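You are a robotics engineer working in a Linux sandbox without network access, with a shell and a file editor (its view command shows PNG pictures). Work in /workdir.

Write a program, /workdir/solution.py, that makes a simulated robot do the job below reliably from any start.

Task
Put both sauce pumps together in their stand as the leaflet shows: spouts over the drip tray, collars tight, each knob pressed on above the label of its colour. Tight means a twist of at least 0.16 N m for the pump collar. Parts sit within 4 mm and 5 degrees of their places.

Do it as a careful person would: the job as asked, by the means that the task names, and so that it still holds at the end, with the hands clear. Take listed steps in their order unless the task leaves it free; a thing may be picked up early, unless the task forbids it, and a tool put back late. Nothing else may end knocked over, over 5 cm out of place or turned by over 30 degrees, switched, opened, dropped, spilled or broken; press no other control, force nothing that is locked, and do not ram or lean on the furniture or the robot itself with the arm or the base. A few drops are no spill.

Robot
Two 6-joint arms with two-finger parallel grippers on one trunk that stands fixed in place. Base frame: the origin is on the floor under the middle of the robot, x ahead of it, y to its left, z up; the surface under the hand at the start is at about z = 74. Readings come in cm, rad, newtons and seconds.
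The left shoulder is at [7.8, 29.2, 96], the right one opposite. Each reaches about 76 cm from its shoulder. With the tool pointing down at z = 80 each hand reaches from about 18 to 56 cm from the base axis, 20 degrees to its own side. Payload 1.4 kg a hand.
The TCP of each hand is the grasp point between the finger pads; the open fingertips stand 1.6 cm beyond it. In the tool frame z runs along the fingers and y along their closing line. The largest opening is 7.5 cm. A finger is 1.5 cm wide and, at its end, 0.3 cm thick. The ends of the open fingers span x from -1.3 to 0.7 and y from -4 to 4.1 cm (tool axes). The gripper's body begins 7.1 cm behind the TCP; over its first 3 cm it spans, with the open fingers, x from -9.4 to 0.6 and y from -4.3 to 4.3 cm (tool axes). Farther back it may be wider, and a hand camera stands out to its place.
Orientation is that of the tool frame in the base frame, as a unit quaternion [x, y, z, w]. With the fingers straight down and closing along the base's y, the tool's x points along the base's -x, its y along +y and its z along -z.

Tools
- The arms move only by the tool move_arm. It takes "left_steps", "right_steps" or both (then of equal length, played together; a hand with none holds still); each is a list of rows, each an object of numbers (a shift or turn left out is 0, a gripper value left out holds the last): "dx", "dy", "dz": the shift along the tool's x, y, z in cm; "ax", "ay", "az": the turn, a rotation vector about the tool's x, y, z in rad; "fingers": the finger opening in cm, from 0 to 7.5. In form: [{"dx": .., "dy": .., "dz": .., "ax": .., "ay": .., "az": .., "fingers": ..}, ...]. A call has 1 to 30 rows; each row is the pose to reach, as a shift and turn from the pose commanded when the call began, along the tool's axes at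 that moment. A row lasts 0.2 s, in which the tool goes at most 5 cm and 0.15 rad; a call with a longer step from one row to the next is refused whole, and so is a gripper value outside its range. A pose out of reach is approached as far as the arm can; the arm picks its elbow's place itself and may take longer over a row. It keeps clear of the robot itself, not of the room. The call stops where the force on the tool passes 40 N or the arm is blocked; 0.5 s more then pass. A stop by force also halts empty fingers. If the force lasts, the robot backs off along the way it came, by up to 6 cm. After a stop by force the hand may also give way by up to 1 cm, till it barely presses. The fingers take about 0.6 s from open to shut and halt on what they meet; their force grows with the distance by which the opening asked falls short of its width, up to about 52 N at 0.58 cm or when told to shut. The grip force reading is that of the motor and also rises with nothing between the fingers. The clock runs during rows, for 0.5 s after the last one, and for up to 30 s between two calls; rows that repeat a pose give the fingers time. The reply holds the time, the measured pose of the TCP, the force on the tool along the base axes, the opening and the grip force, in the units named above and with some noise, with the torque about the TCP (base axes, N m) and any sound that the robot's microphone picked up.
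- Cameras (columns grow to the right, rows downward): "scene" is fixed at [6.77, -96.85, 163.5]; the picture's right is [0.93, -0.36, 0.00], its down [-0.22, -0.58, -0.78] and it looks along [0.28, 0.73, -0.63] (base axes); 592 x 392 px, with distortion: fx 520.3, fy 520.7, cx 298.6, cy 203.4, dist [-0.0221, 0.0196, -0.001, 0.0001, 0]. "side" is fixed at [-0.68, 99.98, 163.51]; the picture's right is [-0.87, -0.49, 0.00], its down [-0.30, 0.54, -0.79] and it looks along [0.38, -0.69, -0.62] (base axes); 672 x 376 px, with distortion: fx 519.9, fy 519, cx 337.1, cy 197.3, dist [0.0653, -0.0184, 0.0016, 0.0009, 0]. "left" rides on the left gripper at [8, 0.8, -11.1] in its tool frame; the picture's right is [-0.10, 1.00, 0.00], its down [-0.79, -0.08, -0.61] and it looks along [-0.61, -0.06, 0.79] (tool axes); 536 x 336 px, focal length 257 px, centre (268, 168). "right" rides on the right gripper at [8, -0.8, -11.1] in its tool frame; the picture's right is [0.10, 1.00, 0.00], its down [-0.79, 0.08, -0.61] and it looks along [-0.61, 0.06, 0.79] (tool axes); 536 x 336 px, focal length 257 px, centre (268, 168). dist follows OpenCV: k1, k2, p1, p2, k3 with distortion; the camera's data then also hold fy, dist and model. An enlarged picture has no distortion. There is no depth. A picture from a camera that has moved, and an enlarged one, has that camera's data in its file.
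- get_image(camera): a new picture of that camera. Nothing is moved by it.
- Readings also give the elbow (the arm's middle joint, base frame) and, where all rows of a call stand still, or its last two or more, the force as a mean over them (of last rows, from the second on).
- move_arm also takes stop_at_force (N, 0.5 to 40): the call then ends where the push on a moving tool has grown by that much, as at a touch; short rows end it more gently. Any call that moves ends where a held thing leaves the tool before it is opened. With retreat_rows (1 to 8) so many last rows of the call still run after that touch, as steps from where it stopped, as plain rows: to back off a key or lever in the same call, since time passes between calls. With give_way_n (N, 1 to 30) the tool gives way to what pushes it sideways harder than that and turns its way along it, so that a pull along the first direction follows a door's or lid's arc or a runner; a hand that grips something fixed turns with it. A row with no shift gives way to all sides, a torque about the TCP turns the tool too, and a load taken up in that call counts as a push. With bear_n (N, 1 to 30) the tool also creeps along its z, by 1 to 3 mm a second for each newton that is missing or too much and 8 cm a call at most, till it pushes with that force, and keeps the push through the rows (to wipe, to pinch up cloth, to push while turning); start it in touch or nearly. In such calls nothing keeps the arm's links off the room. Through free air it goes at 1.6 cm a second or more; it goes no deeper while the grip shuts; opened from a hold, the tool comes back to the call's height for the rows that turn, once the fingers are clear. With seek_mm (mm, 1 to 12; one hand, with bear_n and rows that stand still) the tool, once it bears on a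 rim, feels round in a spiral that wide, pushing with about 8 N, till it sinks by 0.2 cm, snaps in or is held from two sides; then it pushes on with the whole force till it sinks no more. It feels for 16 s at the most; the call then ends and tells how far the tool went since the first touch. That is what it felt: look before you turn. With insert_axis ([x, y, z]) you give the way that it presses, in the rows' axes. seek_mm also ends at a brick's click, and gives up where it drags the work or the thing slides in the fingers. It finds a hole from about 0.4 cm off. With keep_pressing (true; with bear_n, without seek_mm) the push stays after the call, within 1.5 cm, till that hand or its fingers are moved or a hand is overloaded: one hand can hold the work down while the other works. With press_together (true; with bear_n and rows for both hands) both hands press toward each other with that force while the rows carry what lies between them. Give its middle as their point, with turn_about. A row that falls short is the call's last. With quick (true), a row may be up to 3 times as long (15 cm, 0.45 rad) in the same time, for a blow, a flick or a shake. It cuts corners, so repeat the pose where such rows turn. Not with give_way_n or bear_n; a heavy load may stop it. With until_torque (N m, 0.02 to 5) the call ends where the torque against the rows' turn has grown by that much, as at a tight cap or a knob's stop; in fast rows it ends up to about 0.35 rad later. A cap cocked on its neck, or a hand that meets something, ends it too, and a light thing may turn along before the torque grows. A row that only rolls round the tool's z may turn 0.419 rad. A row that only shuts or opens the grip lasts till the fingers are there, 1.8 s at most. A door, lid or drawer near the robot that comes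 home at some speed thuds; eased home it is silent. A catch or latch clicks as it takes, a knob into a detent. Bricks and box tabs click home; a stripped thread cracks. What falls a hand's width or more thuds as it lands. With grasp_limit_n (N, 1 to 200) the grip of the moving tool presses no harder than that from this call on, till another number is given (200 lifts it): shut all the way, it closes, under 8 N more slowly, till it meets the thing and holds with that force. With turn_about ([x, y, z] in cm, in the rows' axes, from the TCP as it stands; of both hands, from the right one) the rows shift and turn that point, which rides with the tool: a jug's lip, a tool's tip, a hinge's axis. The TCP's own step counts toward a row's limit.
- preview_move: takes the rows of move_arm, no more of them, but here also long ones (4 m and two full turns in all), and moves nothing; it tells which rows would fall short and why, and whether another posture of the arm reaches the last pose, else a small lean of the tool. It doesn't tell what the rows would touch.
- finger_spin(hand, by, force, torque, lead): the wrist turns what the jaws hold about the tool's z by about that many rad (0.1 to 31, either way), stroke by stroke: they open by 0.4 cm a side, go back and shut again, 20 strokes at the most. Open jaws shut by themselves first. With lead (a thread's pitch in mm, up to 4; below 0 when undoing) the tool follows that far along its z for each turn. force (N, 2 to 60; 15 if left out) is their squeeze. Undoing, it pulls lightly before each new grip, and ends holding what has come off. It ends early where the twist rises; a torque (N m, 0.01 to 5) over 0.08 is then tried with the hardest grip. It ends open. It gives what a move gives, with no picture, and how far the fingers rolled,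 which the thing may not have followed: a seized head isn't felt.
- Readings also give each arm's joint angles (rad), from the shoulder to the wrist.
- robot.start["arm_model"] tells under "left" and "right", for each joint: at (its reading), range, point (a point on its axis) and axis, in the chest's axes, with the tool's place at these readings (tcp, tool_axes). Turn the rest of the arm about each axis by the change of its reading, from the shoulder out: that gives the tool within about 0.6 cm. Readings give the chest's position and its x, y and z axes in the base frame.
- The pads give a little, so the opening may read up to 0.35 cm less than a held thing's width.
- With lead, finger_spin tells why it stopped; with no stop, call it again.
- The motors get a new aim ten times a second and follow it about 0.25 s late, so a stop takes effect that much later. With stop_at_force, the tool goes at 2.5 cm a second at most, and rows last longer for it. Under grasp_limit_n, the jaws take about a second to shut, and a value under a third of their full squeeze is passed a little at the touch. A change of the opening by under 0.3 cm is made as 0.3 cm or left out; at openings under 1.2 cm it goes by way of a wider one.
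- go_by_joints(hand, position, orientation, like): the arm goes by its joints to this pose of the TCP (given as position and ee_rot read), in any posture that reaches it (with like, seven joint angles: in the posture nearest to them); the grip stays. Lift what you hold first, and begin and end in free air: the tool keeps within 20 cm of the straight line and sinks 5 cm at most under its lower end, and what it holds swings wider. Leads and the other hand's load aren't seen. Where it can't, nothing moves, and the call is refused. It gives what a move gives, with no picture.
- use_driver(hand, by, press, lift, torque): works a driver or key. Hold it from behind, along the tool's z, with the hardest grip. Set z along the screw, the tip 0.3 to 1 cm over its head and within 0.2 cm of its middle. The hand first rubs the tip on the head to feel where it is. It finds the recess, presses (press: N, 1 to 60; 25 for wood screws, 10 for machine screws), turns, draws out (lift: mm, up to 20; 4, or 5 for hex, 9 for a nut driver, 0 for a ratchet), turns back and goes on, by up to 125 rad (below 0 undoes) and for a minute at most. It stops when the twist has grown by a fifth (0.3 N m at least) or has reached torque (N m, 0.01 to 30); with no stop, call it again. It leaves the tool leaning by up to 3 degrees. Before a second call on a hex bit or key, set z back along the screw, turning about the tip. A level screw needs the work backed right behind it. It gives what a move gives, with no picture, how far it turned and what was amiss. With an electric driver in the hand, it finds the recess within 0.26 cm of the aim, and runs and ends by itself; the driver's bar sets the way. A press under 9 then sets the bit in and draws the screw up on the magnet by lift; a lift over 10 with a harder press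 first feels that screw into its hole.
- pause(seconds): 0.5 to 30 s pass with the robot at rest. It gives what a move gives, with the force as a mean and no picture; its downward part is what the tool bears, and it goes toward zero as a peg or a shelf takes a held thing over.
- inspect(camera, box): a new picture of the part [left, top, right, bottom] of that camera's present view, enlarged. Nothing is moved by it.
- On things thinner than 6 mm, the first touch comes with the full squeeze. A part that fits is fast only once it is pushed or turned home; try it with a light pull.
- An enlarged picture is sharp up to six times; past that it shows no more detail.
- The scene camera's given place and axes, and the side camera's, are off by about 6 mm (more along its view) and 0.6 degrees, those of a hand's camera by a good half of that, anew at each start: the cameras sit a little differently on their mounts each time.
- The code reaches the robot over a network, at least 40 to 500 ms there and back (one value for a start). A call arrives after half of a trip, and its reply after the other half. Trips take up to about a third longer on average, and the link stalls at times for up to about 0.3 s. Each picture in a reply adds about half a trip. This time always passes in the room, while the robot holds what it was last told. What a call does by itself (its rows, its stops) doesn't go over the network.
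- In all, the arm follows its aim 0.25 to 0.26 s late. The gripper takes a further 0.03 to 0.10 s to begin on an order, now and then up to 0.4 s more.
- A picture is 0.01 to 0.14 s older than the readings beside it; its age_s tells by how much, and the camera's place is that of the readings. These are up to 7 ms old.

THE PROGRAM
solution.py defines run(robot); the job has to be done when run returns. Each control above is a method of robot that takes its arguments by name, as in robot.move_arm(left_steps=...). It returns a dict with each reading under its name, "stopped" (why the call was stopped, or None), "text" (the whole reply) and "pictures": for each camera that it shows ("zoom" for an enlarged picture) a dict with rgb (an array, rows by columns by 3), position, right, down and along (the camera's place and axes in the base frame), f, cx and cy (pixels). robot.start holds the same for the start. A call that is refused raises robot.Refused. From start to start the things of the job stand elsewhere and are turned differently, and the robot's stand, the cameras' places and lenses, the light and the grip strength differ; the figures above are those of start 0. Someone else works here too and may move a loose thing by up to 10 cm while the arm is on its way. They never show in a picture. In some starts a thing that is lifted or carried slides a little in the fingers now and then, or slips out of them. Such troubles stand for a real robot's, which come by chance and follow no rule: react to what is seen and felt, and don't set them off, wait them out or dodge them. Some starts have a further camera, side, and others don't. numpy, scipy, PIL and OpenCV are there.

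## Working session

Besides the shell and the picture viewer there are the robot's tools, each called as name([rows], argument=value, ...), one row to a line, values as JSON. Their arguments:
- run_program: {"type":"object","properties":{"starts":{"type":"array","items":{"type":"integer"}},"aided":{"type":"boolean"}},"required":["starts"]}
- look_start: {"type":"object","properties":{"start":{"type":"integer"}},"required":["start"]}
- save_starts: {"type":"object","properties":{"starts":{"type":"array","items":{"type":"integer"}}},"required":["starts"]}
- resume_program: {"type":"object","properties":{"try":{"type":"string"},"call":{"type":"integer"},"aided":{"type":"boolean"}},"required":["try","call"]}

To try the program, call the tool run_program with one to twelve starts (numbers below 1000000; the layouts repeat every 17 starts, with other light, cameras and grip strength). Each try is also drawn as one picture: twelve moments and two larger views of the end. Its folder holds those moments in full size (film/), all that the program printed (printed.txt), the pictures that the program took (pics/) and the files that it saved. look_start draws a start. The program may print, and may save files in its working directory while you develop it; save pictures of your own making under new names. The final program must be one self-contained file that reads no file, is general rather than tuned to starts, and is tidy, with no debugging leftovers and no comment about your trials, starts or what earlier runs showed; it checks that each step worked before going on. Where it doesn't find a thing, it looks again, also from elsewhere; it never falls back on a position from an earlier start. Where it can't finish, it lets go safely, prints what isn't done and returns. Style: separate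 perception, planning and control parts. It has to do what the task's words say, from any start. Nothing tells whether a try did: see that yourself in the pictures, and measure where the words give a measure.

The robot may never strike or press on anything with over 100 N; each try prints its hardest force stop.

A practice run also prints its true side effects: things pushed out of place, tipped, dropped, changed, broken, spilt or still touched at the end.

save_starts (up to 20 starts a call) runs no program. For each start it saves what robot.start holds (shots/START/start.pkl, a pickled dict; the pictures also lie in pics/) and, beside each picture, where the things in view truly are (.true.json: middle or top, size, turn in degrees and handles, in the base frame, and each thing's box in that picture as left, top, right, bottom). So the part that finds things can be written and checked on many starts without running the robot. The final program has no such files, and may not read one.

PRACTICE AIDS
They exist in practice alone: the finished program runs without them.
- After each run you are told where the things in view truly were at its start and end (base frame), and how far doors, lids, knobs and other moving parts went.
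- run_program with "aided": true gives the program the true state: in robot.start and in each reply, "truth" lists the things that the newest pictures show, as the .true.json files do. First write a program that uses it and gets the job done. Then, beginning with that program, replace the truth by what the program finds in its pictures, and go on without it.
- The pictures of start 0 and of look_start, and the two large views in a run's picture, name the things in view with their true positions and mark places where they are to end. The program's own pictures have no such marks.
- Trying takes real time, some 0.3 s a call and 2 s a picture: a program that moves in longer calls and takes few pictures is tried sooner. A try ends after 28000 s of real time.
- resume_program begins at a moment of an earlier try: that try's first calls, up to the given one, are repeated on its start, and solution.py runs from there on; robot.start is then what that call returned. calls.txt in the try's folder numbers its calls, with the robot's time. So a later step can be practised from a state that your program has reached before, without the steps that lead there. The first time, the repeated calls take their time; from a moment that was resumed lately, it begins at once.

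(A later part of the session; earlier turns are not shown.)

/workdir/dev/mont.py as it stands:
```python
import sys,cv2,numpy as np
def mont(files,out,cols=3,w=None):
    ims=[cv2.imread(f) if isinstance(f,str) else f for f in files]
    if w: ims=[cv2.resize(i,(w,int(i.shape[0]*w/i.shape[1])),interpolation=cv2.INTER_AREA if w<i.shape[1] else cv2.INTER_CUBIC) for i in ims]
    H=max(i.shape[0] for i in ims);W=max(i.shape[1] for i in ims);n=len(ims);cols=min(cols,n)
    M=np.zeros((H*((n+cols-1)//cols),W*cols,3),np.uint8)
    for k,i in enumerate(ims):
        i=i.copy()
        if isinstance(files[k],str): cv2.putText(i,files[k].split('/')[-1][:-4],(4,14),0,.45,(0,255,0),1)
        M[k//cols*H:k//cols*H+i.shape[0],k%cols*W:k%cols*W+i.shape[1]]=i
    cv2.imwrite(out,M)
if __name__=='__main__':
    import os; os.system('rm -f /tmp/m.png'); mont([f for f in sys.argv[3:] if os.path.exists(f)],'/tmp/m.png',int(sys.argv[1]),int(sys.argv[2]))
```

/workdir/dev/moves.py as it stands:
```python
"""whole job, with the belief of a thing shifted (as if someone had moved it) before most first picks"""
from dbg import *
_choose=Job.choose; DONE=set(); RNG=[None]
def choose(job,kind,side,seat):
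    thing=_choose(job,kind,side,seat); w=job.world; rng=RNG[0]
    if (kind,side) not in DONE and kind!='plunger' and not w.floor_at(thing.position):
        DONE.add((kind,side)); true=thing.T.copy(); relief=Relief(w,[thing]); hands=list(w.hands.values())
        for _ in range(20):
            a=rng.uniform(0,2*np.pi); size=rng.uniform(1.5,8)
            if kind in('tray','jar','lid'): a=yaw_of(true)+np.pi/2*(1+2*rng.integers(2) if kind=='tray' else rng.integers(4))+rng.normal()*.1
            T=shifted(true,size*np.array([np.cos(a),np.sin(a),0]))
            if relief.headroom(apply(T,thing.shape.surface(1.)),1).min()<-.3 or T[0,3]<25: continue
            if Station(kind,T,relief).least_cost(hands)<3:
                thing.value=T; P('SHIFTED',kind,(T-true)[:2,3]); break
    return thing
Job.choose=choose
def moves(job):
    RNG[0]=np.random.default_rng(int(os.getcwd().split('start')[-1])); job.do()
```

```bash
cd /workdir && cat src/j_skills.py
```

```text
from i_control import *  # build:drop
TR = []  # build:drop

# ---------------------------------------------------------------- skills: looking round


class Lost(Trouble):
    """A thing is not where it was thought to be."""

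    def __init__(self, thing):
        super().__init__(f"the {thing.kind} is not where it was")
        self.thing = thing


def around(frame, radius, low, high):
    return apply(frame, [(x, y, z) for x in (-radius, radius) for y in (-radius, radius) for z in (low, high)])


class Worker:
    """Both arms and all cameras."""

    VIEWS = ((30, 34, 101, 0, 10), (44, 20, 100, -25, 14), (54, 36, 98, 5, 25))
    MORE_VIEWS = ((36, 12, 100, -55, 10), (52, 22, 97, -50, 35), (32, 40, 98, -45, 30), (44, 40, 99, 20, 14), (24, 24, 98, -10, 8))

    def __init__(self, world):
        self.world, self.finder = world, Finder(world)
        self.arms = {hand: Arm(world, hand) for hand in world.hands.values()}
        self.fixed_cameras = [camera for camera in world.cameras.values() if camera.carrier is None]
        self.snapped = set()

    def log(self, *what):  # build:drop
        pass  # build:drop

    def park(self, hand, busy=()):
        """Draw the hand back, with its camera on the stand; or aside, if the other hand needs room for the poses busy."""
        base = hand.kinematics.base * [1, 1, 0]
        position = base + [19.8, 3 * hand.side, 96]
        toward = next((stand.position for stand in self.world.of_kind("stand")), (55, 0, 0)) - position
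        goal = pose(position, tool_rotation(math.atan2(toward[1], toward[0]), 0.87))
        other, q = self.other(hand), hand.rough_joints(goal)
        postures = [other.rough_joints(shifted(T, rise * UP)) for T in busy for rise in (0, 6, 12)]
        if any(posture is not None and arms_apart(hand, q, other, posture) < 15 for posture in postures):
            goal = flat_pose(*base, 0.9 * hand.side) @ pose(-base) @ goal
        if gap(goal, hand.T)[0] > 4:
            self.arms[hand].travel(goal, fingers=OPEN)

    def other(self, hand):
        return next(other for other in self.arms if other is not hand)

    def park_all(self):
        for hand in sorted(self.arms, key=lambda hand: hand.T[1, 3] * hand.side):
            self.park(hand)

    def make_room(self, hand, *goals):
        self.park(self.other(hand), [hand.T, *goals])

    def survey_from_afar(self):
        for camera in self.fixed_cameras:
            for middle in (-26, 26):
                self.finder.survey(camera, np.array(lattice((26, 55, 84), middle + np.array([-28, 0, 28]), TABLE + 3)))

    def visit(self, hand, views, until):
        for x, y, z, heading, pitch in views:
            if until():
                break
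            rotation = tool_rotation(math.radians(heading * hand.side), math.radians(pitch))
            try:
                self.arms[hand].travel(pose((x, y * hand.side, z), rotation))
            except Trouble:
                continue
            self.finder.survey(self.world.cameras[hand.name])
        self.park(hand)

    def explore(self):
        """The first look round: it finds the things and the obstacles, and how the arms and cameras truly stand."""
        for hand in self.arms:
            self.world.find_fingers(hand)
        self.park_all()
        self.survey_from_afar()
        for hand in self.arms:
            self.visit(hand, self.VIEWS, until=lambda: False)
            self.finder.survey(self.world.cameras[hand.name])
        self.world.ground.explain(self.world.things)
        self.search(lambda: not self.finder.missing() and self.finder.labels_read())

    def search(self, found):
        """Look from ever more places until found() holds."""
        if found():
            return
        self.park_all()
        for stray, camera in itertools.product(list(self.finder.strays), self.world.cameras.values()):
            if stray in self.finder.strays:
                self.finder.survey(camera, around(flat_pose(*stray.position[:2], TABLE), 14, 0, 8))
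        if not found():
            self.survey_from_afar()
        for views in (self.VIEWS, self.MORE_VIEWS):
            for hand in self.arms:
                self.visit(hand, views, until=found)
        self.world.ground.explain(self.world.things)

    def look_again(self, things):
        """Check the obstacles and these loose things anew, from all sides."""
        self.search(lambda: False)
        for thing in things:
            self.find_again(thing)

    def review(self, views, things):
        """Fit parts that a touch may have moved within their play."""
        def loosen(scale):
            for thing in things:
                thing.jolt(thing.T, scale * np.array(PLAY.get(thing.kind, np.zeros(6))))
        return self.world.refit(views, things, loosen)

    def locate(self, views, thing, frame, sigmas):
        """Find a thing that may have moved by about sigmas, along and about the axes of frame."""
        support = self.world.refit(views, [thing], lambda scale: thing.jolt(frame, scale * np.array(sigmas)))
        if self.world.tell_apart(views, thing) or support.get(thing, 1) < 0.42:
            raise Lost(thing)

    def find_again(self, thing):
        """See that a loose thing is still about where it was."""
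        views = self.world.views(thing.points())
        self.world.fit(views, [other for other in self.world.things if other is not thing])
        self.locate(views, thing, flat_pose(*thing.position), [0.1, 0.1, 0, 0, 0, 0.015 * thing.shows_yaw()])

    def take_stock(self, things):
        """Glance over these loose things; one is gone if the bare table shows where it stood."""
        views = self.world.views(np.vstack([thing.points() for thing in things]), self.fixed_cameras) if things else {}
        support = self.world.fit(views, things + self.world.of_kind("stand"))
        for thing in things:
            if support.get(thing, 1) < 0.5 and any(Sight(self.world, *view).shows_table_at(thing.points()) for view in views.items()):
                raise Lost(thing)

    def hover(self, hand, thing, tool, rise, opening):
        """Bring the hand over the pose tool (in the thing's frame), and see that all is still as planned."""
        planned, arm = thing.T, self.arms[hand]
        arm.travel(shifted(thing.T @ tool, rise * UP), fingers=opening)
        self.find_again(thing)
        if gap(planned, thing.T)[0] > 1.2:
            raise Lost(thing)
        self.take_stock([other for other in self.world.of_kind("rack", *SUPPORTS) if other.carrier is None and other is not thing])
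        arm.settle(shifted(thing.T @ tool, rise * UP), within=0.15, rounds=3)

    def draw_nearer(self, thing, pull):
        """Slide a thing out from where it can't be grasped; it has to be searched for afterwards."""
        hand, arm = pull.hand, self.arms[pull.hand]
        self.make_room(hand, thing.T @ pull.tool)
        self.hover(hand, thing, pull.tool, 3, 0.0)
        start = thing.T @ pull.tool
        arm.settle(shifted(start, 0.5 * UP), within=0.12, rounds=3)
        arm.bear(start, 1, apply(start, PAD))
        self.log("pressed", TR, (inverse(start) @ hand.T)[:3, 3])  # build:drop
        arm.sweep([shifted(start, s * pull.shift) for s in np.linspace(0, 1, 24)], -1.0 * UP)
        self.log("pulled", hand.T[:3, 3] - start[:3, 3], pull.shift)  # build:drop
        arm.glide(shifted(hand.T, 4 * UP), 0.8)
        self.finder.lose(thing, shifted(thing.T, pull.shift))


PLAY = {"jar": [0.06, 0.06, 0.004, 0.001, 0.001, 0.008], "lid": [0.04, 0.04, 0.015, 0.002, 0.002, 0.01],
        "barrel": [0.01, 0.01, 0.015, 0.002, 0.002, 0], "plunger": [0.01, 0.01, 0.02, 0.004, 0.004, 0],
        "collar": [0.02, 0.02, 0.05, 0.005, 0.005, 0], "knob": [0.03, 0.03, 0.03, 0.005, 0.005, 0]}


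# ---------------------------------------------------------------- skills: carrying and fitting


def heading_of(tool):
    return math.atan2(-tool[0, 1], tool[1, 1])


class Carry:
    """One hand takes a thing, brings it to a socket, fits it there and lets go."""

    SLIP = [0.2, 0.01, 0.2, 0.005, 0.04, 0.005]

    def __init__(self, worker, thing, transfer):
        self.worker, self.world, self.thing = worker, worker.world, thing
        self.hand, self.arm, self.grasp, self.swing = transfer.hand, worker.arms[transfer.hand], transfer.pick, transfer.swing
        self.origin = Socket(thing.kind, None, thing.position, rest=pose(rotation=thing.T[:3, :3]))
        self.aim(transfer.socket, transfer.place.tool)

    def aim(self, socket, tool):
        self.socket, self.placing = socket, socket.seat() @ tool

    def run(self):
        self.worker.make_room(self.hand, self.thing.T @ self.swing @ self.grasp.tool, self.placing)
        self.take()
        self.bring()
        self.insert()
        if self.thing.kind == "knob" and self.socket.support is not None:
            self.press()
        self.let_go()
        self.check()

    def rise(self, tool):
        """How far the hand has to go up from this pose for its fingers to be clear of the thing."""
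        return max(0.0, self.thing.points()[:, 2].max() - apply(tool, (0, 0, 1.6))[2]) + 2.2

    def take(self):
        thing, hand, arm, hold = self.thing, self.hand, self.arm, self.grasp.hold
        tool = lambda: thing.T @ self.swing @ self.grasp.tool
        self.worker.hover(hand, thing, self.swing @ self.grasp.tool, self.rise(tool()), hold.opening)
        arm.glide(tool())
        views = self.world.views(thing.points(), [self.world.cameras[hand.name]])
        if self.world.fit(views, [thing]).get(thing, 1) < 0.3 or self.world.tell_apart(views, thing):
            raise Lost(thing)
        arm.settle(tool(), within=0.1, rounds=4)
        arm.set_fingers(0)
        self.worker.log("closed", hand.opening, TR)  # build:drop
        if not self.holds():
            raise Trouble(f"the fingers missed the {thing.kind}")
        self.attach()
        arm.glide(shifted(hand.T, 4 * UP), 1.0, tremor=0)

    def holds(self):
        return -0.4 < self.hand.opening - self.grasp.hold.width < 0.25 and self.hand.opening > 0.1

    def attach(self):
        """The pads have centred and squared the thing."""
        thing, hand, hold = self.thing, self.hand, self.grasp.hold
        thing.value = thing.value @ self.swing
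        thing.jolt(thing.T, [0, 0, 1.5 * tilt_of(self.swing), 0, 0, 0])
        thing.hand_to(hand)
        pads, into = hand.T @ pose(PAD), thing.value
        thing.jolt(pads, [0.06, 0.3, 0.06, 0.05, 0.012, 0.05])
        rows = thing.motion_in(hand, pads)
        matrix, residual = [rows[1]], [-apply(into, self.grasp.contact[:3, 3])[1]]
        for line in [UP] + [cross(self.grasp.tool[:3, 1], UP)] * bool(hold.headings):
            matrix.append(cross(into[:3, :3] @ line, [0, 1, 0]) @ rows[3:])
            residual.append(-into[1, :3] @ line)
        self.world.belief.measure(np.array(matrix), np.array(residual), [0.04, 0.012, 0.015][:len(matrix)])

    def look(self):
        """See from all sides where the socket is, and where the thing sits in the fingers now."""
        if not self.holds():
            raise Lost(self.thing)
        views = self.world.views(self.scene())
        self.worker.review(views, self.socket.supports())
        self.worker.locate(views, self.thing, self.hand.T @ pose(PAD), self.SLIP)
        self.worker.log("in hand", (self.thing.value @ self.grasp.tool)[:3, 3], np.degrees(rotvec(self.thing.value @ self.grasp.tool)))  # build:drop

    def tool(self, height, offset=np.eye(4)):
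        """The hand's pose that has the thing this high over its seat."""
        goal, out = shifted(self.socket.seat() @ offset, height * UP), inverse(self.thing.value)
        if self.thing.shape.period == 0:
            goal = goal @ flat_pose(0, 0, 0, heading_of(inverse(goal) @ self.placing) - heading_of(out))
        return goal @ out

    def off_seat(self):
        return inverse(self.socket.seat()) @ self.thing.T

    def height(self):
        return self.thing.position[2] - self.socket.seat()[2, 3]

    def scene(self):
        """The points worth a close look: the thing and the socket's mouth."""
        socket, shape = self.socket, self.thing.shape
        mouth = socket.tip + socket.depth
        return np.vstack([self.thing.points(), around(socket.seat(), 0.6 * shape.radius if shape.period else 3, mouth - 3, mouth)])

    def line_up(self, height, offset=np.eye(4)):
        """Look from all sides, then steer the thing's tip to this height over the seat."""
        self.look()
        self.arm.settle(self.tool(height, offset), apply(self.thing.value, self.socket.tip * UP), 0.07)
        self.worker.log("lined up", TR, self.off_seat()[:3, 3], 10 * self.thing.doubt(self.socket.support, self.thing.T)[:3])  # build:drop

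    def bring(self):
        socket, arm = self.socket, self.arm
        mouth = socket.tip + socket.depth
        arm.travel(shifted(self.tool(mouth + 2.5), socket.standoff), self.thing)
        self.worker.make_room(self.hand, self.tool(0))
        self.look()
        near = shifted(self.tool(mouth + 0.8), 0.3 * socket.standoff)
        arm.glide(near)
        arm.learn(near)
        if socket.support is not None:
            self.line_up(mouth + 0.5)
        if socket.tip:
            arm.settle(self.tool(socket.depth + 0.5), apply(self.thing.value, socket.tip * UP), 0.07)

    def sink(self, offset):
        """Let the thing down step by step; returns whether it got to its seat."""
        arm, depth = self.arm, self.socket.depth
        while self.height() > 0.15:
            before = self.height()
            step = 0.8 if before > depth - 0.4 else min(2.0, before + 0.2)
            arm.glide(self.tool(before - step, offset), 0.4)
            self.worker.log("down", self.off_seat()[:3, 3], step)  # build:drop
            if before - self.height() < 0.6 * step and self.height() > 0.15:
                before = self.height()
                arm.bear(self.tool(before - 0.15, offset), 3, self.thing.position)
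                self.worker.log("bear", self.off_seat()[:3, 3])  # build:drop
                if before - self.height() < 0.25:
                    return self.height() < self.socket.slack
        arm.bear(self.tool(self.height() - 0.1, offset), 3, self.thing.position)
        return True

    def insert(self):
        offset = np.eye(4)
        for miss in range(7):
            if self.sink(offset) or self.socket.support is None:
                return
            height = self.height() + 0.6
            self.arm.glide(self.tool(height))
            size, angle = 0.06 * min(miss, 3), 2.4 * miss
            offset = flat_pose(size * math.cos(angle), size * math.sin(angle), 0, 0.07 * size * (-1) ** miss)
            self.line_up(height, offset)
        raise Trouble(f"the {self.thing.kind} does not go in")

    def press(self):
        """Push straight down, ever harder, until the thing snaps home."""
        for newtons in (17, 22, 28):
            if self.arm.push(self.thing.position, newtons):
                return self.worker.snapped.add(self.socket.support)
            self.line_up(self.height())
        raise Trouble(f"the {self.thing.kind} does not snap on")

    def let_go(self):
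        self.arm.glide(self.hand.T)
        self.thing.hand_to(self.socket.support)
        self.arm.set_fingers(self.grasp.hold.opening)
        self.arm.glide(shifted(self.hand.T, self.rise(self.hand.T) * UP), 0.8)

    def check(self):
        """See where the thing has come to rest."""
        thing, socket = self.thing, self.socket
        sway, upright = np.array([0.12, 0.12, 0.25, 0.03, 0.03, 0.015 * bool(thing.shape.period)]), not tilt_of(socket.rest)
        if upright and socket.support is None:
            thing.jolt(thing.T, 3 * sway)
            self.rest([0.02, 0.003, 0.003])
            sway[2:5] = 0
        views = self.world.views(self.scene())
        self.worker.review(views, socket.supports())
        self.worker.locate(views, thing, thing.T, sway)
        self.worker.log("released", self.off_seat()[:3, 3], np.degrees(rotvec(self.off_seat())))  # build:drop
        if upright and socket.holds(thing):
            self.rest([0.3 * socket.slack, 0.015, 0.015])

    def rest(self, sigmas):
        """The thing stands level in its seat."""
        off, frame = self.off_seat(), pose(self.thing.position, self.socket.seat()[:3, :3])
        rows = self.thing.motion_in(self.socket.support, frame)[2:5]
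        self.world.belief.measure(rows, np.array([-off[2, 3], off[1, 2], -off[0, 2]]), sigmas)

    def put_aside(self):
        """Set the held thing down, by feel, on a free place or else where it came from."""
        relief, thing, options = Relief(self.world), self.thing, [(9.0, self.origin, self.grasp.tool)]
        for spot in table_spots(thing, relief):
            for heading in [self.grasp.heading] if thing.shape.period else np.radians(range(-60, 61, 20)):
                tool = flat_pose(0, 0, 0, heading - self.grasp.heading) @ self.grasp.tool
                options.append((grasp_cost(self.hand, relief, spot.T @ tool, self.grasp.hold, 6), spot.socket, tool))
        for cost, socket, tool in sorted(options, key=lambda option: option[0]):
            self.aim(socket, tool)
            if math.isfinite(cost) and PathFinder(self.world, self.hand, thing).legs_to(self.tool(3)):
                self.arm.travel(self.tool(3), thing)
                self.arm.settle(self.tool(1), within=0.15, rounds=2)
                self.insert()
                return self.let_go()
        raise Trouble(f"there is no place to set the {thing.kind} down")


# ---------------------------------------------------------------- skills: screwing


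class Screwing:
    """Turns a collar down with a grip so light that the fingers slip once it is tight, then tests the twist."""

    LEAD, HOME = 0.31, 1.7
    LIGHT_GRIP, FIRM_GRIP, TEST_TWIST, LEAST_TWIST = 10.0, 25.0, 0.42, 0.3

    def __init__(self, worker, collar, lid, axis):
        self.worker, self.world, self.collar, self.lid, self.axis = worker, worker.world, collar, lid, axis
        self.hold = HOLDS["collar"][0]
        sweep = best_sweep(self.world, collar, apply(lid.T, (NECK_X, 0, self.HOME)))
        if sweep is None:
            raise Trouble("no hand can turn the collar")
        self.hand, self.pitch, self.first, self.last = sweep
        self.arm, self.middle = worker.arms[self.hand], (self.first + self.last) / 2
        self.stack = [collar, lid, lid.carrier, lid.carrier.carrier]
        self.worker.log("sweep", self.hand.name, np.degrees(sweep[1:]))  # build:drop

    def tool(self, heading, position=None):
        return flat_pose(*(self.collar.position if position is None else position)) @ Grasp(self.hold, heading, self.pitch).tool

    def on_axis(self, turned=0.0):
        """Where the collar belongs in the stand, at the height it has after turning by so much."""
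        return np.append(self.axis()[:2], self.collar.position[2] + self.LEAD * turned / (2 * math.pi))

    def height(self):
        return apply(inverse(self.lid.T), self.collar.position)[2]

    def look(self, everyone=True):
        cameras = None if everyone else [self.world.cameras[self.hand.name]]
        self.worker.review(self.world.views(around(self.collar.T, 6, -2, 4), cameras), self.stack)

    def approach(self):
        self.worker.make_room(self.hand, self.tool(self.first), self.tool(self.last))
        self.arm.travel(shifted(self.tool(self.middle), 5 * UP), fingers=self.hold.opening)
        self.look()
        self.arm.settle(shifted(self.tool(self.middle), 5 * UP), within=0.2, rounds=2)
        self.arm.glide(self.tool(self.middle))

    def leave(self):
        self.swing_to(self.middle)
        self.arm.glide(shifted(self.hand.T, 6 * UP), 0.8)
        self.look()

    def swing_to(self, heading):
        now = heading_of(self.hand.T)
        if abs(heading - now) > 0.1:
            self.arm.follow([self.tool(h) for h in np.linspace(now, heading, 2 + int(abs(heading - now) / 0.1))[1:]])

    def grip(self, heading, newtons):
        self.swing_to(heading)
        self.arm.settle(self.tool(heading), within=0.15, rounds=3)
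        self.arm.set_fingers(0, newtons)
        if abs(self.hand.opening - self.hold.width) > 0.4:
            raise Trouble("the fingers missed the collar")

    def release(self):
        self.arm.glide(self.hand.T)
        self.arm.set_fingers(self.hold.opening)

    def stroke(self, start, end, grip, push):
        self.grip(start, grip)
        headings = np.linspace(start, end, 2 + int(abs(end - start) / 0.08))
        drift = (self.collar.position - self.on_axis()) * np.linspace(1, -3, len(headings)).clip(0)[:, None]
        self.arm.sweep([self.tool(h, self.on_axis(h - start) + d) for h, d in zip(headings, drift)], -push * UP)
        self.release()
        sinking = self.LEAD * (end - start) / (2 * math.pi)
        self.collar.nudge(np.array([0, 0, max(sinking, min(0, self.HOME - self.height())), 0, 0, 0]))
        self.look(everyone=False)
        self.worker.log("stroke", TR, "grip %.0f height %.2f" % (grip, self.height()), self.collar.position - self.on_axis())  # build:drop

    def withstands(self):
        """Whether the collar, firmly held, twice bears a good twist without giving way."""
        self.grip(self.middle + 0.15, self.FIRM_GRIP)
        at, twists = self.collar.position, []
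        while len(twists) < 6 and min(twists[-2:] + [len(twists) - 1]) < self.LEAST_TWIST:
            self.arm.glide(self.tool(heading_of(self.hand.T)), wrench=(0, 0, -2, 0, 0, -self.TEST_TWIST), at=at)
            twists.append(-self.arm.wrench(at)[5])
            TR.append(round(self.arm.reply[self.hand.name + "_wrist_torque"][2], 2))  # build:drop
        self.worker.log("twists", np.array(twists), TR[-len(twists):])  # build:drop
        self.release()
        self.look()
        return min(twists[-2:]) >= self.LEAST_TWIST

    def tighten(self):
        self.collar.hand_to(self.lid)
        self.approach()
        grip, heights = self.LIGHT_GRIP, [self.height()]
        for count in range(60):
            home = self.height() < self.HOME + 0.04
            self.stroke(self.first, max(self.last, self.first - 0.9) if home else self.last, grip, 4 if self.height() > 2.1 else 2)
            if count % 5 == 4:
                self.look()
            heights.append(self.height())
            if home or self.stalled(heights):
                heights = [self.height()]
                if not self.withstands():
                    grip = min(1.15 * grip, 1.6 * self.LIGHT_GRIP)
                elif self.height() > self.HOME + 0.2:
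                    self.back_off()
                else:
                    return self.straighten()
        raise Trouble("the collar does not get tight")

    def stalled(self, heights):
        """Whether the last turn has failed to bring the collar down."""
        strokes = 1 + int(5 / (self.first - self.last))
        return len(heights) > strokes and heights[-1 - strokes] - heights[-1] < 0.08

    def back_off(self):
        """Undo a collar that has jammed on its way."""
        for _ in range(1 + int(5 / (self.first - self.last))):
            self.stroke(self.last, self.first, self.FIRM_GRIP, 1)

    def astray(self):
        """How far the pump is from the middle of its bay, and by how much it is turned."""
        return np.linalg.norm(self.collar.position - self.on_axis()), wrap(yaw_of(self.lid.T) - yaw_of(self.stack[-1].T))

    def is_straight(self):
        shift, turn = self.astray()
        self.worker.log("astray", round(shift, 2), round(math.degrees(turn), 1), self.collar.position - self.on_axis())  # build:drop
        return shift < 0.15 and abs(turn) < 0.03

    def straighten(self):
        """Bring the pump back to the middle of its play, by the collar."""
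        for _ in range(4):
            if self.is_straight():
                break
            self.grip(self.middle, self.LIGHT_GRIP)
            self.look()
            before, at = self.hand.T, self.collar.position
            goal = flat_pose(*self.on_axis(), -self.astray()[1]) @ pose(-at) @ before
            self.arm.settle(goal, apply(inverse(before), at), 0.07, 4)
            self.worker.log("centred", TR)  # build:drop
            moved = self.hand.T @ inverse(before)
            self.arm.set_fingers(self.hold.opening)
            dragged = flat_pose(*apply(moved, at)[:2], at[2], yaw_of(moved)) @ pose(-at) @ self.lid.T
            self.lid.value = inverse(self.lid.carrier.T) @ dragged
            self.lid.jolt(self.collar.T, [0.1, 0.1, 0, 0, 0, 0.025])
            self.look()
        self.leave()
```

```bash
cd /workdir && cat src/k_job.py; sed -n 215,262p runs/054_start165/log.txt | cut -c1-200
```

```text
from j_skills import *  # build:drop

# ---------------------------------------------------------------- the job


class Stuck(Trouble):
    """Another try would not help."""


SETBACKS = (Trouble, ArithmeticError, ValueError, cv2.error)


class Job:
    """The leaflet's steps, each tried until it is seen to have worked."""

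    KINDS = ("jar", "lid", "barrel", "plunger", "collar", "knob")
    TRIES = 10

    def __init__(self, robot):
        self.world = World(robot)
        self.worker = Worker(self.world)
        self.finder = self.worker.finder
        self.fitted, self.carry, self.failed = {}, None, []
        self.open_steps = ["the drip tray"] + [f"the {kind}s" for kind in self.KINDS]

    @property
    def stand(self):
        return self.world.of_kind("stand")[0]

    def loose(self, *kinds):
        return [thing for thing in self.world.of_kind(*kinds or SUPPORTS) if thing not in self.fitted.values()]

    def do(self):
        self.persist(self.explore)
        self.checkpoint("explored")  # build:drop
        self.steps()

    def checkpoint(self, name):  # build:drop
        pass  # build:drop

    def steps(self):
        self.persist(self.clear_out)
        for kind in ("tray",) + self.KINDS:
            near = 1 if sum(thing.position[1] - self.stand.position[1] for thing in self.loose(kind)) > 0 else -1
            for side in (0,) if kind == "tray" else (-near, near):
                if (kind, side) not in self.fitted:
                    self.persist(self.fit, kind, side)
                    if kind == "collar":
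                        self.checkpoint(f"placed{side}")  # build:drop
                        self.persist(self.tighten, side)
                    self.checkpoint(f"{kind}{side}")  # build:drop
            self.open_steps = [step for step in self.open_steps if kind not in step]
        for side in HANDS.values():
            self.persist(self.check, side)
        self.worker.park_all()

    def persist(self, step, *arguments):
        """Repeat a step until it reports success, putting things right in between."""
        reason, self.failed = "a step did not work", []
        for _ in range(self.TRIES):
            try:
                if step(*arguments):
                    return
            except Stuck:
                raise
            except SETBACKS as trouble:
                reason = str(trouble)
                print(f"Setback: {reason}.")
                self.worker.log("TROUBLE", reason, "" if isinstance(trouble, Trouble) else __import__("traceback").format_exc())  # build:drop
                self.recover(trouble)
        raise Trouble(reason)

    def recover(self, trouble):
        """Get the hands empty and clear, and note what has to be found again."""
        carry, self.carry = self.carry, None
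        lost = trouble.thing if isinstance(trouble, Lost) else None
        if carry is not None and in_hand(carry.thing):
            lost = carry.thing
            if carry.holds():
                with contextlib.suppress(*SETBACKS):
                    carry.put_aside()
        if lost is not None:
            self.finder.lose(lost, *[carry.socket.seat()] if carry is not None and lost is carry.thing else [])
        for arm in self.worker.arms.values():
            arm.withdraw()

    def explore(self):
        self.worker.explore()
        if "stand" in self.finder.missing() or not self.finder.labels_read():
            raise Stuck("the stand and its labels were not found")
        return True

    def find_all(self, *kinds):
        """Search for whatever has strayed, and for missing things of these kinds."""
        for _ in range(2):
            self.worker.search(lambda: not self.finder.strays and not set(kinds) & set(self.finder.missing()))
        for stray in self.finder.strays:
            raise Stuck(f"a {stray.kind} has got lost")

    def clear_out(self):
        """Bring out a thing that the pumps would shut in; returns whether no more can be done about those."""
        self.find_all()
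        for thing in self.loose("lid", "barrel", "collar", "knob"):
            action = len(self.failed) < 3 and gets_shut_in(self.world, thing) and self.plan(thing)
            if action:
                action()
                return False
        return True

    def choose(self, kind, side, seat):
        """The loose thing for this side: a knob by its colour, else one that is there already, or lies that way."""
        self.find_all(kind)
        things = self.loose(kind)
        if kind == "knob":
            match = lambda thing, side: thing.colour @ unit(self.finder.labels[side])
            things = [thing for thing in things if match(thing, side) > match(thing, -side)]
        if not things:
            raise Stuck(f"a {kind} was not found")
        return max(things, key=lambda thing: side * thing.position[1] + 200 * (gap(thing.T, seat)[0] < 3))

    def move(self, thing, transfer):
        self.worker.log("MOVE", thing, transfer)  # build:drop
        self.carry = Carry(self.worker, thing, transfer)
        try:
            self.carry.run()
        except Trouble as trouble:
            self.failed += [] if isinstance(trouble, Lost) else [transfer]
            raise
        if transfer.socket.support is not None and not self.is_home(thing, transfer.socket):
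            self.failed.append(transfer)
            raise Lost(thing) if len(self.failed) > 2 else Trouble(f"the {thing.kind} does not sit right")

    def plan(self, thing, sockets=None, waiting=()):
        """The next action towards getting the thing into one of the sockets or, with none, out of the way; or None.

        It is to move what is in the way, or the thing itself, or to draw it nearer, or to move a neighbour that hinders.
        """
        world, others = self.world, [other for other in self.loose() if other is not thing and other not in waiting]
        set_aside = lambda other: self.plan(other, None, [thing, *waiting]) if len(waiting) < 2 else None
        routes = functools.partial(best_route, world, thing, sockets) if sockets else functools.partial(way_aside, world, thing)
        for other in others if sockets else ():
            if stands_under(other, sockets[0]):
                return set_aside(other)
        for transfer in routes(failed=self.failed):
            return functools.partial(self.move, thing, transfer)
        pull = best_pull(world, thing)
        if pull is not None:
            return functools.partial(self.worker.draw_nearer, thing, pull)
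        nearness = lambda other: min(gap(other.T, T)[0] for T in [thing.T] + [socket.seat() for socket in sockets or ()])
        near = [other for other in sorted(others, key=nearness)[:4] if nearness(other) < 25]
        helps = lambda without: routes(without) or best_pull(world, thing, without)
        if not near or not helps(near):
            return None
        return next(filter(None, map(set_aside, [other for other in near if helps([other])] or near)), None)

    def is_home(self, thing, socket):
        if thing.kind == "knob":
            return socket.support in self.worker.snapped and gap(thing.T, socket.seat())[0] < 1
        return socket.holds(thing)

    def fit(self, kind, side):
        """Bring a thing of this kind a step nearer to its place; returns whether it is there."""
        support = self.fitted.get((SUPPORTS[kind], side), self.stand)
        sockets = sockets_for(kind, side, support)
        thing = self.choose(kind, side, sockets[0].seat())
        is_home = lambda: thing in self.world.things and any(self.is_home(thing, socket) for socket in sockets)
        if not is_home():
            action = self.plan(thing, sockets) or self.worker.look_again(self.loose()) or self.plan(thing, sockets)
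            if action is None:
                raise Stuck(f"no way was found to bring a {kind} to its place")
            action()
        if is_home():
            thing.hand_to(support)
            self.fitted[kind, side] = thing
        return (kind, side) in self.fitted

    def screwing(self, side):
        axis = lambda: apply(self.stand.T, (NECK_X, side * BAY_Y, 0))
        return Screwing(self.worker, self.fitted["collar", side], self.fitted["lid", side], axis)

    def tighten(self, side):
        self.screwing(side).tighten()
        return True

    def check(self, side):
        """Look at a finished pump, and straighten it if the last push has shifted it."""
        self.worker.park_all()
        parts = [self.fitted[kind, side] for kind in self.KINDS]
        self.worker.review(self.world.views(around(self.stand.T, 9, 3, 17)), parts + [self.stand])
        screwing = self.screwing(side)
        self.worker.log("CHECK", side, np.array(screwing.astray()), [(inverse(self.stand.T) @ p.T)[:3, 3] for p in parts])  # build:drop
        if not screwing.is_straight():
            screwing.approach()
            screwing.straighten()
        return True

    def give_up(self, trouble):
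        try:
            self.recover(trouble)
            self.worker.park_all()
        except SETBACKS as further:
            print(f"The hands could not be drawn back: {further}.")
        print(f"Stopped: {trouble}. Not done: {', '.join(self.open_steps) or 'the last check'}.")


def run(robot):
    job = Job(robot)
    try:
        job.do()
    except SETBACKS as trouble:
        job.give_up(trouble)
    else:
        print("Both pumps are put together.")
[202] SHIFTED lid [ 0.   -2.06]
[202] MOVE lid [ 64. -38.  74.] -4 tilt 0 cost 2.5 right p 46 h 16 20 to [61. -9. 82.] 0 t156
[206]      v128 scrile s0.83 u1.6  knob99/88 stan72/98 jar88/41 coll93 coll97
[206]      v129 scrile s0.25 u3.0 REJ lid21/23/32
[206]      v130 scrile s0.46 u5.3  lid16/33/87
[206]      v131 scrile s0.82 u2.7  lid78/81/87
[206]      truth lid [0.02 0.07 0.01] tilt 0 0
[206] TROUBLE the lid is not where it was 
[211]      v132 sc s0.91 u0.6  stan98 knob99 knob86 coll95 coll95
[214]      v133 scrile s0.31 u1.7  lid28/34/30
[214]      v134 scrile s0.29 u1.5 REJ lid25/36/26
[214]      v135 scrile s0.29 u1.7 REJ lid25/38/24
[214]    no    lid [61.6 -8.3 81.6] tilt 0 1.00 0.31 0.31
[217]      v136 scrile s0.86 u0.8  lid80/91/87
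[217]    FOUND lid [ 63.5 -36.1  74. ] tilt 0 1.00 0.86 0.86
[217]      v137 scrile s0.86 u1.2  lid80/91/87
[217]    FOUND lid [ 63.6 -36.1  74. ] tilt 0 0.90 0.86 0.86
[217]      v138 scrile s0.47 u5.7  lid41/49/52
[217]      v139 scrile s0.29 u1.3 REJ lid25/32/29
[217]      v140 scrile s0.31 u2.1  lid16/43/36
[217]    no    lid [ 63.2 -36.1  74. ] tilt 0 0.54 0.47 0.47
[217]      v141 scrile s0.86 u0.6  lid80/91/87
[217] MOVE lid [ 64. -36.  74.] -4 tilt 0 cost 2.5 right p 46 h 16 20 to [61. -9. 82.] 0 t165
[221]      v142 scrile s0.86 u2.1  coll91/95 stan72/94 jar83/69 knob90 coll94
[221]      v143 scrile s0.82 u1.3  lid76/84/87
[221]      truth lid [0.   0.09 0.03] tilt 0 0
[222]      v144 sc s0.85 u0.6  knob84 knob86 coll90 coll84 barr72
[226]      v145 ri s0.86 u2.7  lid86
[231]    closed 3.47 [1.5, 1.3, 2.9, 1.0, 1.4]
[236]      v146 scrile s0.52 u4.2  jar39/27/16 stan92/47/93
[236]      v147 scrile s0.50 u2.7  jar48/9/24 stan92/3/91
[236]      v148 scrile s0.57 u1.9  jar49/33/25 stan92/47/92
[236]      v149 scrile s0.44 u3.0  lid31/34/66
[236]      v150 scrile s0.73 u3.5  lid40/85/87
[236] OFF TRUTH lid [ 0.04 -0.49  0.05] tilt 11 11
[236]    in hand [-0.14 -0.08  0.02] [-2.41  1.67 -3.21]
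[241]      v151 scrile s0.49 u3.7  jar45/29/11 stan90/44/68
[241]      v152 scrile s0.55 u3.2  jar46/37/18 stan90/42/92
[241]      v153 scrile s0.58 u2.2  jar53/48/24 stan91/42/91
[241]      v154 scrile s0.43 u2.0  lid36/59/31
[241]      v155 scrile s0.75 u4.6  lid63/76/82
[241]      truth lid [ 0.1  -0.32 -0.07] tilt 12 12
[241]    in hand [-0.09 -0.11 -0.1 ] [-3.28  3.72 -4.08]
[245] TROUBLE something holds the hand back 
[249]    down [0.54 0.02 0.03] 0.8
[258]      v156 sc s0.80 u1.2  stan81 knob86 coll95 coll95 jar54
[261]      v157 scrile s0.83 u2.2  lid76/87/88
[261]    FOUND lid [ 63.6 -34.1  74. ] tilt 0 1.00 0.83 0.83
```

```bash
cd /workdir && grep -n "jar" runs/054_start165/log.txt | cut -c1-170 | sed -n 1,70p; ls runs/054_start165 | head -20
```

```text
6:[6]      v5 sc s0.78 u1.0  jar78
7:[7]      v6 sc s0.85 u2.8  jar85
8:[7]    FOUND jar [67.5 13.2 74. ] tilt 0 0.00 0.78 0.85
9:[7]      v7 sc s0.75 u0.5  jar75
10:[8]      v8 sc s0.77 u1.4  jar77
11:[8]    FOUND jar [ 69. -22.  74.] tilt 0 0.00 0.75 0.77
36:[17]      v25 sc s0.81 u1.0  stan89 jar84 jar88 tray81 lid60
49:[23]      v34 le s0.83 u2.1  stan88 jar79 jar80 tray93 lid80
50:[25]      v35 le s0.83 u3.4  stan88 jar85 tray85 lid68 knob89
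51:[27]      v36 le s0.84 u3.2  stan100 jar89 barr81 lid74
52:[29]      v37 le s0.77 u2.6  stan74 jar84 jar77 tray75 lid75
53:[31]      v38 ri s0.79 u2.3  stan90 jar79 jar74 tray85 lid72
54:[33]      v39 ri s0.78 u3.3  stan87 jar72 jar73 tray72 lid75
55:[35]      v40 ri s0.86 u3.6  stan98 jar85 lid79 coll82
56:[37]      v41 ri s0.77 u3.7  stan77 jar74 jar74 tray89 lid65
60:[41]      v42 scrile s0.89 u5.5  stan99/88/68 coll78/93/93 coll98/95/97 jar91 lid84/78
66:[46]      v46 sc s0.82 u1.2  stan82 jar85 jar79 lid58 knob87
86:[59]      v59 scrile s0.89 u2.4  stan95/91/74 jar78 jar81 lid83 coll91/91
89:[60]      v61 sc s0.81 u1.5  jar78 jar79 lid61 knob86 coll69
108:[92] SHIFTED jar [1.01 2.03]
109:[92] MOVE jar [68. 15. 74.] 164 tilt 0 cost 3.4 left p 50 h -16 0 to [61.  2. 74.] 180 t69
111:[97]      v70 scrile s0.26 u1.4 REJ jar12/21/38
112:[97]      v71 scrile s0.47 u3.8  jar14/73/33
113:[97]      v72 scrile s0.71 u3.8  jar70/73/70
114:[97]      truth jar [ 0.12  0.02 -0.02] tilt 0 0
115:[97] TROUBLE the jar is not where it was 
117:[105]      v74 scrile s0.33 u3.7  jar39/30/28
118:[105]      v75 scrile s0.31 u2.9  jar39/29/23
119:[105]      v76 scrile s0.18 u2.5 REJ jar10/28/22
120:[105]    no    jar [60.5  3.5 74.4] tilt 0 1.00 0.33 0.00
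121:[108]      v77 scrile s0.71 u1.8  jar87/61/62
122:[108]      v78 scrile s0.72 u1.4  jar86/72/58
123:[108]      v79 scrile s0.67 u1.2  jar86/72/42
124:[108]    FOUND jar [67.1 13.  74. ] tilt 0 1.00 0.71 0.71
125:[108]      v80 scrile s0.71 u1.9  jar86/62/61
126:[108]      v81 scrile s0.67 u1.4  jar86/52/59
127:[108]      v82 scrile s0.67 u1.1  jar84/61/53
128:[108]    FOUND jar [67.1 13.  74. ] tilt 0 0.76 0.71 0.71
129:[111]      v83 scrile s0.22 u2.0 REJ jar35/7/22
130:[111]      v84 scrile s0.31 u3.8  jar17/51/26
131:[111]      v85 scrile s0.30 u2.2 REJ jar33/31/26
132:[111]    no    jar [58.4  7.8 79.6] tilt 13 0.57 0.31 0.31
133:[111]      v86 scrile s0.72 u1.8  jar87/63/62
134:[111] MOVE jar [67. 13. 74.] 164 tilt 0 cost 3.3 left p 50 h -16 0 to [61.  2. 74.] 180 t81
136:[115]      v88 scrile s0.73 u1.7  jar84/73/67
137:[115]      truth jar [-0.    0.04 -0.01] tilt 0 0
138:[116]      v89 sc s0.80 u1.0  jar86 lid60 knob81 knob80 coll81
139:[120]      v90 le s0.65 u0.7  jar65
142:[126]      v92 scrile s0.75 u3.6  jar86/64/81
143:[126]      truth jar [-0.   -0.03 -0.01] tilt 4 5
146:[130]      v94 scrile s0.68 u1.2  jar83/66/58
147:[130]      truth jar [0.03 0.03 0.04] tilt 0 1
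156:[145]      v96 scrile s0.76 u1.2  jar92/81/61
157:[145]      truth jar [-0.04  0.08 -0.01] tilt 0 0
159:[145] SAVED jar1
160:[145] SHIFTED jar [0.02 1.79]
161:[145] MOVE jar [ 68. -20.  74.] 88 tilt 0 cost 4.1 right p 50 h -2 90 to [61. -9. 74.] 180 t110
163:[150]      v98 scrile s0.39 u1.6  jar36/43/37
164:[150]      v99 scrile s0.64 u5.5  jar51/65/74
165:[150]      v100 scrile s0.68 u2.6  jar90/68/51
166:[150]      truth jar [-0.03 -0.17 -0.  ] tilt 0 0
167:[150] TROUBLE the jar is not where it was 
169:[158]      v102 scrile s0.31 u4.2  jar46/27/20
170:[158]      v103 scrile s0.34 u3.3  jar50/30/18
171:[158]      v104 scrile s0.41 u2.2  jar35/43/48
172:[158]    no    jar [60.4 -6.8 74.4] tilt 0 1.00 0.31 0.31
173:[161]      v105 scrile s0.66 u2.8  jar77/73/46
174:[161]      v106 scrile s0.73 u1.4  jar77/76/64
175:[161]      v107 scrile s0.77 u0.7  jar77/75/79
176:[161]    FOUND jar [ 68.5 -22.3  73.9] tilt 0 1.00 0.73 0.73
calls.txt
film
film.png
ground.png
log.txt
pics
poor_0041_1.pkl
poor_0236_2.pkl
poor_0241_3.pkl
poor_0283_4.pkl
poor_0287_5.pkl
poor_0299_6.pkl
printed.txt
solution.py
state_0037_explored.pkl
state_0092_tray0.pkl
state_0145_jar1.pkl
state_0202_jar-1.pkl
state_0328_lid-1.pkl
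state_0383_lid1.pkl
```

```bash
cd /workdir && grep -n -A75 "SHIFTED knob" runs/054_start165/log.txt | cut -c1-150 | sed -n 1,110p
```

```text
771:[1000] SHIFTED knob [3.41 0.11]
772-[1000] MOVE knob [ 39. -35.  74.] 0 tilt 0 cost 4.2 right p 54 h 40 30 to [63.  2. 89.] -20 t922
773-[1004]      v430 scrile s0.88 u1.0  knob89/80/89
774-[1004]      v431 scrile s0.13 u0.9 REJ knob12/8/19
775-[1004]      v432 scrile s0.18 u2.9 REJ knob17/12/24
776-[1004]      v433 scrile s0.87 u4.3  knob88/90/85
777-[1004]      truth knob [ 0.06 -0.01  0.02] tilt 0 0
778-[1004] TROUBLE the knob is not where it was 
779-[1009]      v434 sc s0.84 u0.4  stan91 knob87 tray79 lid76
780-[1012]      v435 scrile s0.22 u2.2 REJ knob13/25/29
781-[1012]      v436 scrile s0.34 u4.0  knob23/39/42
782-[1012]      v437 scrile s0.38 u2.6  knob18/52/45
783-[1012]    no    knob [61.6  3.5 87.3] tilt 3 1.00 0.34 0.34
784-[1014]      v438 scle s0.89 u1.1  knob88/90
785-[1014]    FOUND knob [ 36.  -34.7  74. ] tilt 0 1.00 0.89 0.89
786-[1014]      v439 scle s0.91 u1.1  knob90/92
787-[1014]    FOUND knob [ 36.  -34.7  74. ] tilt 0 0.97 0.91 0.91
788-[1017]      v440 scrile s0.27 u2.1 REJ knob60/4/13
789-[1017]      v441 scrile s0.40 u2.7  knob76/4/31
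790-[1017]      v442 scrile s0.75 u3.6  knob88/6/91
791-[1017]    no    knob [ 46.9 -34.9  74.7] tilt 0 0.89 0.75 0.00
792-[1020]      v443 scrile s0.21 u1.8 REJ knob35/4/25
793-[1020]      v444 scrile s0.21 u1.1 REJ knob33/4/28
794-[1020]      v445 scrile s0.25 u2.8 REJ knob34/4/31
795-[1020]    no    knob [ 46.8 -35.   77.6] tilt 64 0.87 0.00 0.00
796-[1022]      v446 scle s0.32 u2.7  knob36/28
797-[1022]      v447 scle s0.36 u2.4  knob35/36
798-[1022]      v448 scle s0.36 u1.9  knob39/33
799-[1022]    no    knob [ 35.5 -32.7  76. ] tilt 90 0.78 0.32 0.32
800-[1024]      v449 scle s0.34 u1.6  knob41/26
801-[1024]      v450 scle s0.36 u1.1  knob40/32
802-[1024]      v451 scle s0.35 u0.6  knob38/31
803-[1024]    no    knob [ 36.1 -36.8  74.9] tilt 64 0.74 0.34 0.34
804-[1024]      v452 scle s0.92 u0.4  knob91/92
805-[1024] MOVE knob [ 36. -35.  74.] -4 tilt 0 cost 3.8 right p 54 h 46 30 to [63.  2. 89.] -20 t935
806-[1028]      v453 scrile s0.88 u0.7  knob86/91
807-[1028]      v454 scrile s0.91 u1.5  knob88/92/92
808-[1028]      truth knob [0.07 0.   0.03] tilt 0 0
809-[1029]      v455 sc s0.89 u0.3  knob83 rack96 stan87
810-[1034]      v456 ri s0.90 u0.6  knob90
811-[1036]    closed 3.66 [1.5, 0.7]
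812-[1041]      v457 scrile s0.88 u2.4  plun95/68/90 lid90/84 jar98 stan93
813-[1041]      v458 scrile s0.76 u2.2  knob83/81/63
814-[1041]      truth knob [-0.02  0.    0.08] tilt 1 1
815-[1041]    in hand [-0.1   0.   -0.07] [ 1.28 -2.02  0.83]
816-[1045]      v459 scrile s0.83 u1.0  plun95/70/82 lid91/12/88 jar90 stan93
817-[1045]      v460 scrile s0.69 u1.2  knob87/76/44
818-[1045]      truth knob [-0.1   0.05  0.14] tilt 2 1
819-[1045]    in hand [-0.11  0.01 -0.03] [ 1.19 -0.57  0.87]
820-[1051]    lined up [3.5, 2.7, 1.6, 0.8, 2.6, 0.8, 0.9] [-0.08  0.05  1.55] [0.57 0.55 1.08]
821-[1052]    down [-0.01 -0.04  0.78] 0.8
822-[1053]    down [0.23 0.21 0.74] 0.8
823-[1054]    bear [-0.2  -0.16 -0.1 ]
824-[1056] HEARD snap
825-[1062]      v461 scrile s0.89 u2.0  plun96/65/89 lid92/90 jar97/62 stan95
826-[1062]      v462 scrile s0.87 u3.3  knob85/93/83
827-[1062]      truth knob [-0.03  0.09 -0.02] tilt 0 0
828-[1062]    released [ 0.09 -0.06 -0.09] [-0.01 -0.37 -1.78]
829-[1062] SAVED knob1
830:[1062] SHIFTED knob [-3.23  4.92]
831-[1062] MOVE knob [ 44. -31.  74.] 0 tilt 0 cost 2.7 right p 50 h 0 20 to [63. -9. 89.] -30 t968
832-[1066]      v463 scrile s0.00 u0.0 REJ 
833-[1066]      v464 scrile s0.08 u0.7 REJ knob6/5/15
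834-[1066]      v465 scrile s0.12 u1.6 REJ knob6/5/25
835-[1066]      v466 scrile s0.31 u3.9  knob15/13/63
836-[1066] OFF TRUTH knob [ 1.55 -2.96  0.01] tilt 0 0
837-[1066] TROUBLE the knob is not where it was 
838-[1071]      v467 sc s0.89 u1.4  stan89 plun98 tray79 jar100 jar99
839-[1074]      v468 scrile s0.23 u3.6 REJ knob13/21/35
840-[1074]      v469 scrile s0.25 u2.8 REJ knob16/24/37
841-[1074]      v470 scrile s0.38 u3.2  knob13/46/59
842-[1074]    no    knob [ 61.4 -10.   86. ] tilt 10 1.00 0.38 0.38
843-[1077]      v471 scrile s0.33 u1.6  knob15/4/65
844-[1077]      v472 scrile s0.41 u2.0  knob20/3/82
845-[1077]      v473 scrile s0.78 u3.2  knob88/7/91
846-[1077]    FOUND knob [ 47.  -35.4  74.2] tilt 1 1.00 0.78 0.78
847-[1080]      v474 scrile s0.57 u1.5  knob88/98/12
848-[1080]      v475 scrile s0.89 u4.2  knob89/93/88
849-[1080]    FOUND knob [ 47.1 -36.1  73.6] tilt 1 0.92 0.89 0.89
850-[1083]      v476 scrile s0.44 u2.3  knob58/30/33
851-[1083]      v477 scrile s0.45 u1.6  knob58/64/28
852-[1083]      v478 scrile s0.33 u0.6  knob34/41/31
853-[1083]    no    knob [ 46.8 -33.7  75.9] tilt 90 0.75 0.44 0.44
854-[1083]      v479 scrile s0.54 u3.5  knob89/15
855-[1083]      v480 scrile s0.90 u4.7  knob89/91
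856-[1083]    FOUND knob [ 47.1 -36.2  73.5] tilt 1 0.69 0.90 0.90
857-[1083]      v481 scrile s0.29 u1.8 REJ knob21/79/24
858-[1083]      v482 scrile s0.29 u2.2 REJ knob21/74/25
859-[1083]      v483 scrile s0.33 u1.2  knob25/74/31
860-[1083]    no    knob [ 45.8 -36.1  74.8] tilt 59 0.69 0.33 0.33
861-[1085]      v484 scle s0.48 u1.6  knob56/41
862-[1085]      v485 scle s0.54 u1.3  knob59/49
863-[1085]      v486 scle s0.54 u1.3  knob59/49
864-[1085]    no    knob [ 47.2 -36.7  77.2] tilt 178 0.61 0.54 0.54
865-[1085]      v487 scrile s0.87 u5.5  knob86/88
866-[1085] MOVE knob [ 47. -37.  73.] 0 tilt 1 cost 3.1 right p 46 h -20 20 to [63. -9. 89.] -30 t982
867-[1089]      v488 scrile s0.19 u0.8 REJ stan22 tray15
868-[1089]      v489 scrile s0.63 u1.8  knob92/13/91
869-[1089]      v490 scrile s0.63 u1.2  knob93/12/92
870-[1089]      v491 scrile s0.63 u1.5  knob92/9/92
871-[1089] OFF TRUTH knob [-0.12  1.18  1.11] tilt 0 1
872-[1090]      v492 sc s0.98 u0.8  rack98
873-[1095]      v493 ri s0.13 u0.5 REJ knob13
874-[1095] TROUBLE the knob is not where it was 
875-[1100]      v494 sc s0.85 u0.6  stan86 plun99 tray63 jar99 lid89
876-[1103]      v495 scrile s0.20 u2.0 REJ knob11/21/30
877-[1103]      v496 scrile s0.25 u2.6 REJ knob14/23/40
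878-[1103]      v497 scrile s0.37 u3.5  knob29/44/41
879-[1103]    no    knob [61.5 -6.8 85.8] tilt 11 1.00 0.37 0.37
880-[1105]      v498 scle s0.87 u1.0  knob85/88
```

```bash
cd /workdir && ls runs/054_start165/v10[78]*.jpg runs/054_start165/v023* runs/054_start165/v024* runs/054_start165/v236* runs/054_start165/v241* 2>/dev/null | head -40; sed -n 1,40p dev/stub_moves.py; grep -n "knob" runs/054_start165/printed.txt | head
```

```text
runs/054_start165/v0236_0146.jpg
runs/054_start165/v0236_0147.jpg
runs/054_start165/v0236_0148.jpg
runs/054_start165/v0236_0149.jpg
runs/054_start165/v0236_0150.jpg
runs/054_start165/v0241_0151.jpg
runs/054_start165/v0241_0152.jpg
runs/054_start165/v0241_0153.jpg
runs/054_start165/v0241_0154.jpg
runs/054_start165/v0241_0155.jpg
runs/054_start165/v1071_0467.jpg
runs/054_start165/v1074_0468.jpg
runs/054_start165/v1074_0469.jpg
runs/054_start165/v1074_0470.jpg
runs/054_start165/v1077_0471.jpg
runs/054_start165/v1077_0472.jpg
runs/054_start165/v1077_0473.jpg
runs/054_start165/v1080_0474.jpg
runs/054_start165/v1080_0475.jpg
runs/054_start165/v1083_0476.jpg
runs/054_start165/v1083_0477.jpg
runs/054_start165/v1083_0478.jpg
runs/054_start165/v1083_0479.jpg
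runs/054_start165/v1083_0480.jpg
runs/054_start165/v1083_0481.jpg
runs/054_start165/v1083_0482.jpg
runs/054_start165/v1083_0483.jpg
runs/054_start165/v1085_0484.jpg
runs/054_start165/v1085_0485.jpg
runs/054_start165/v1085_0486.jpg
runs/054_start165/v1085_0487.jpg
runs/054_start165/v1089_0488.jpg
runs/054_start165/v1089_0489.jpg
runs/054_start165/v1089_0490.jpg
runs/054_start165/v1089_0491.jpg
import sys; sys.path.insert(0,'/workdir/dev')
from moves import *
def run(robot):
    main(robot,no_side=int(os.getcwd().split('start')[-1])%2==1,then=moves)
21:Setback: the knob is not where it was.
22:1004 TROUBLE the knob is not where it was 
23:Setback: the knob is not where it was.
24:1066 TROUBLE the knob is not where it was 
25:Setback: the knob is not where it was.
26:1095 TROUBLE the knob is not where it was 
27:Setback: the knob is not where it was.
28:1121 TROUBLE the knob is not where it was 
29:Setback: the knob is not where it was.
30:1147 TROUBLE the knob is not where it was 
```

```bash
cd /workdir/runs/054_start165 && python3 ../../dev/mont.py 1 1500 v1077_0473.jpg v1080_0475.jpg v1089_0491.jpg && cp /tmp/m.png /tmp/m1.png && python3 ../../dev/mont.py 1 1500 v0236_0148.jpg v0241_0153.jpg v0241_0155.jpg && cp /tmp/m.png /tmp/m2.png
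```

```text
(no output)
```

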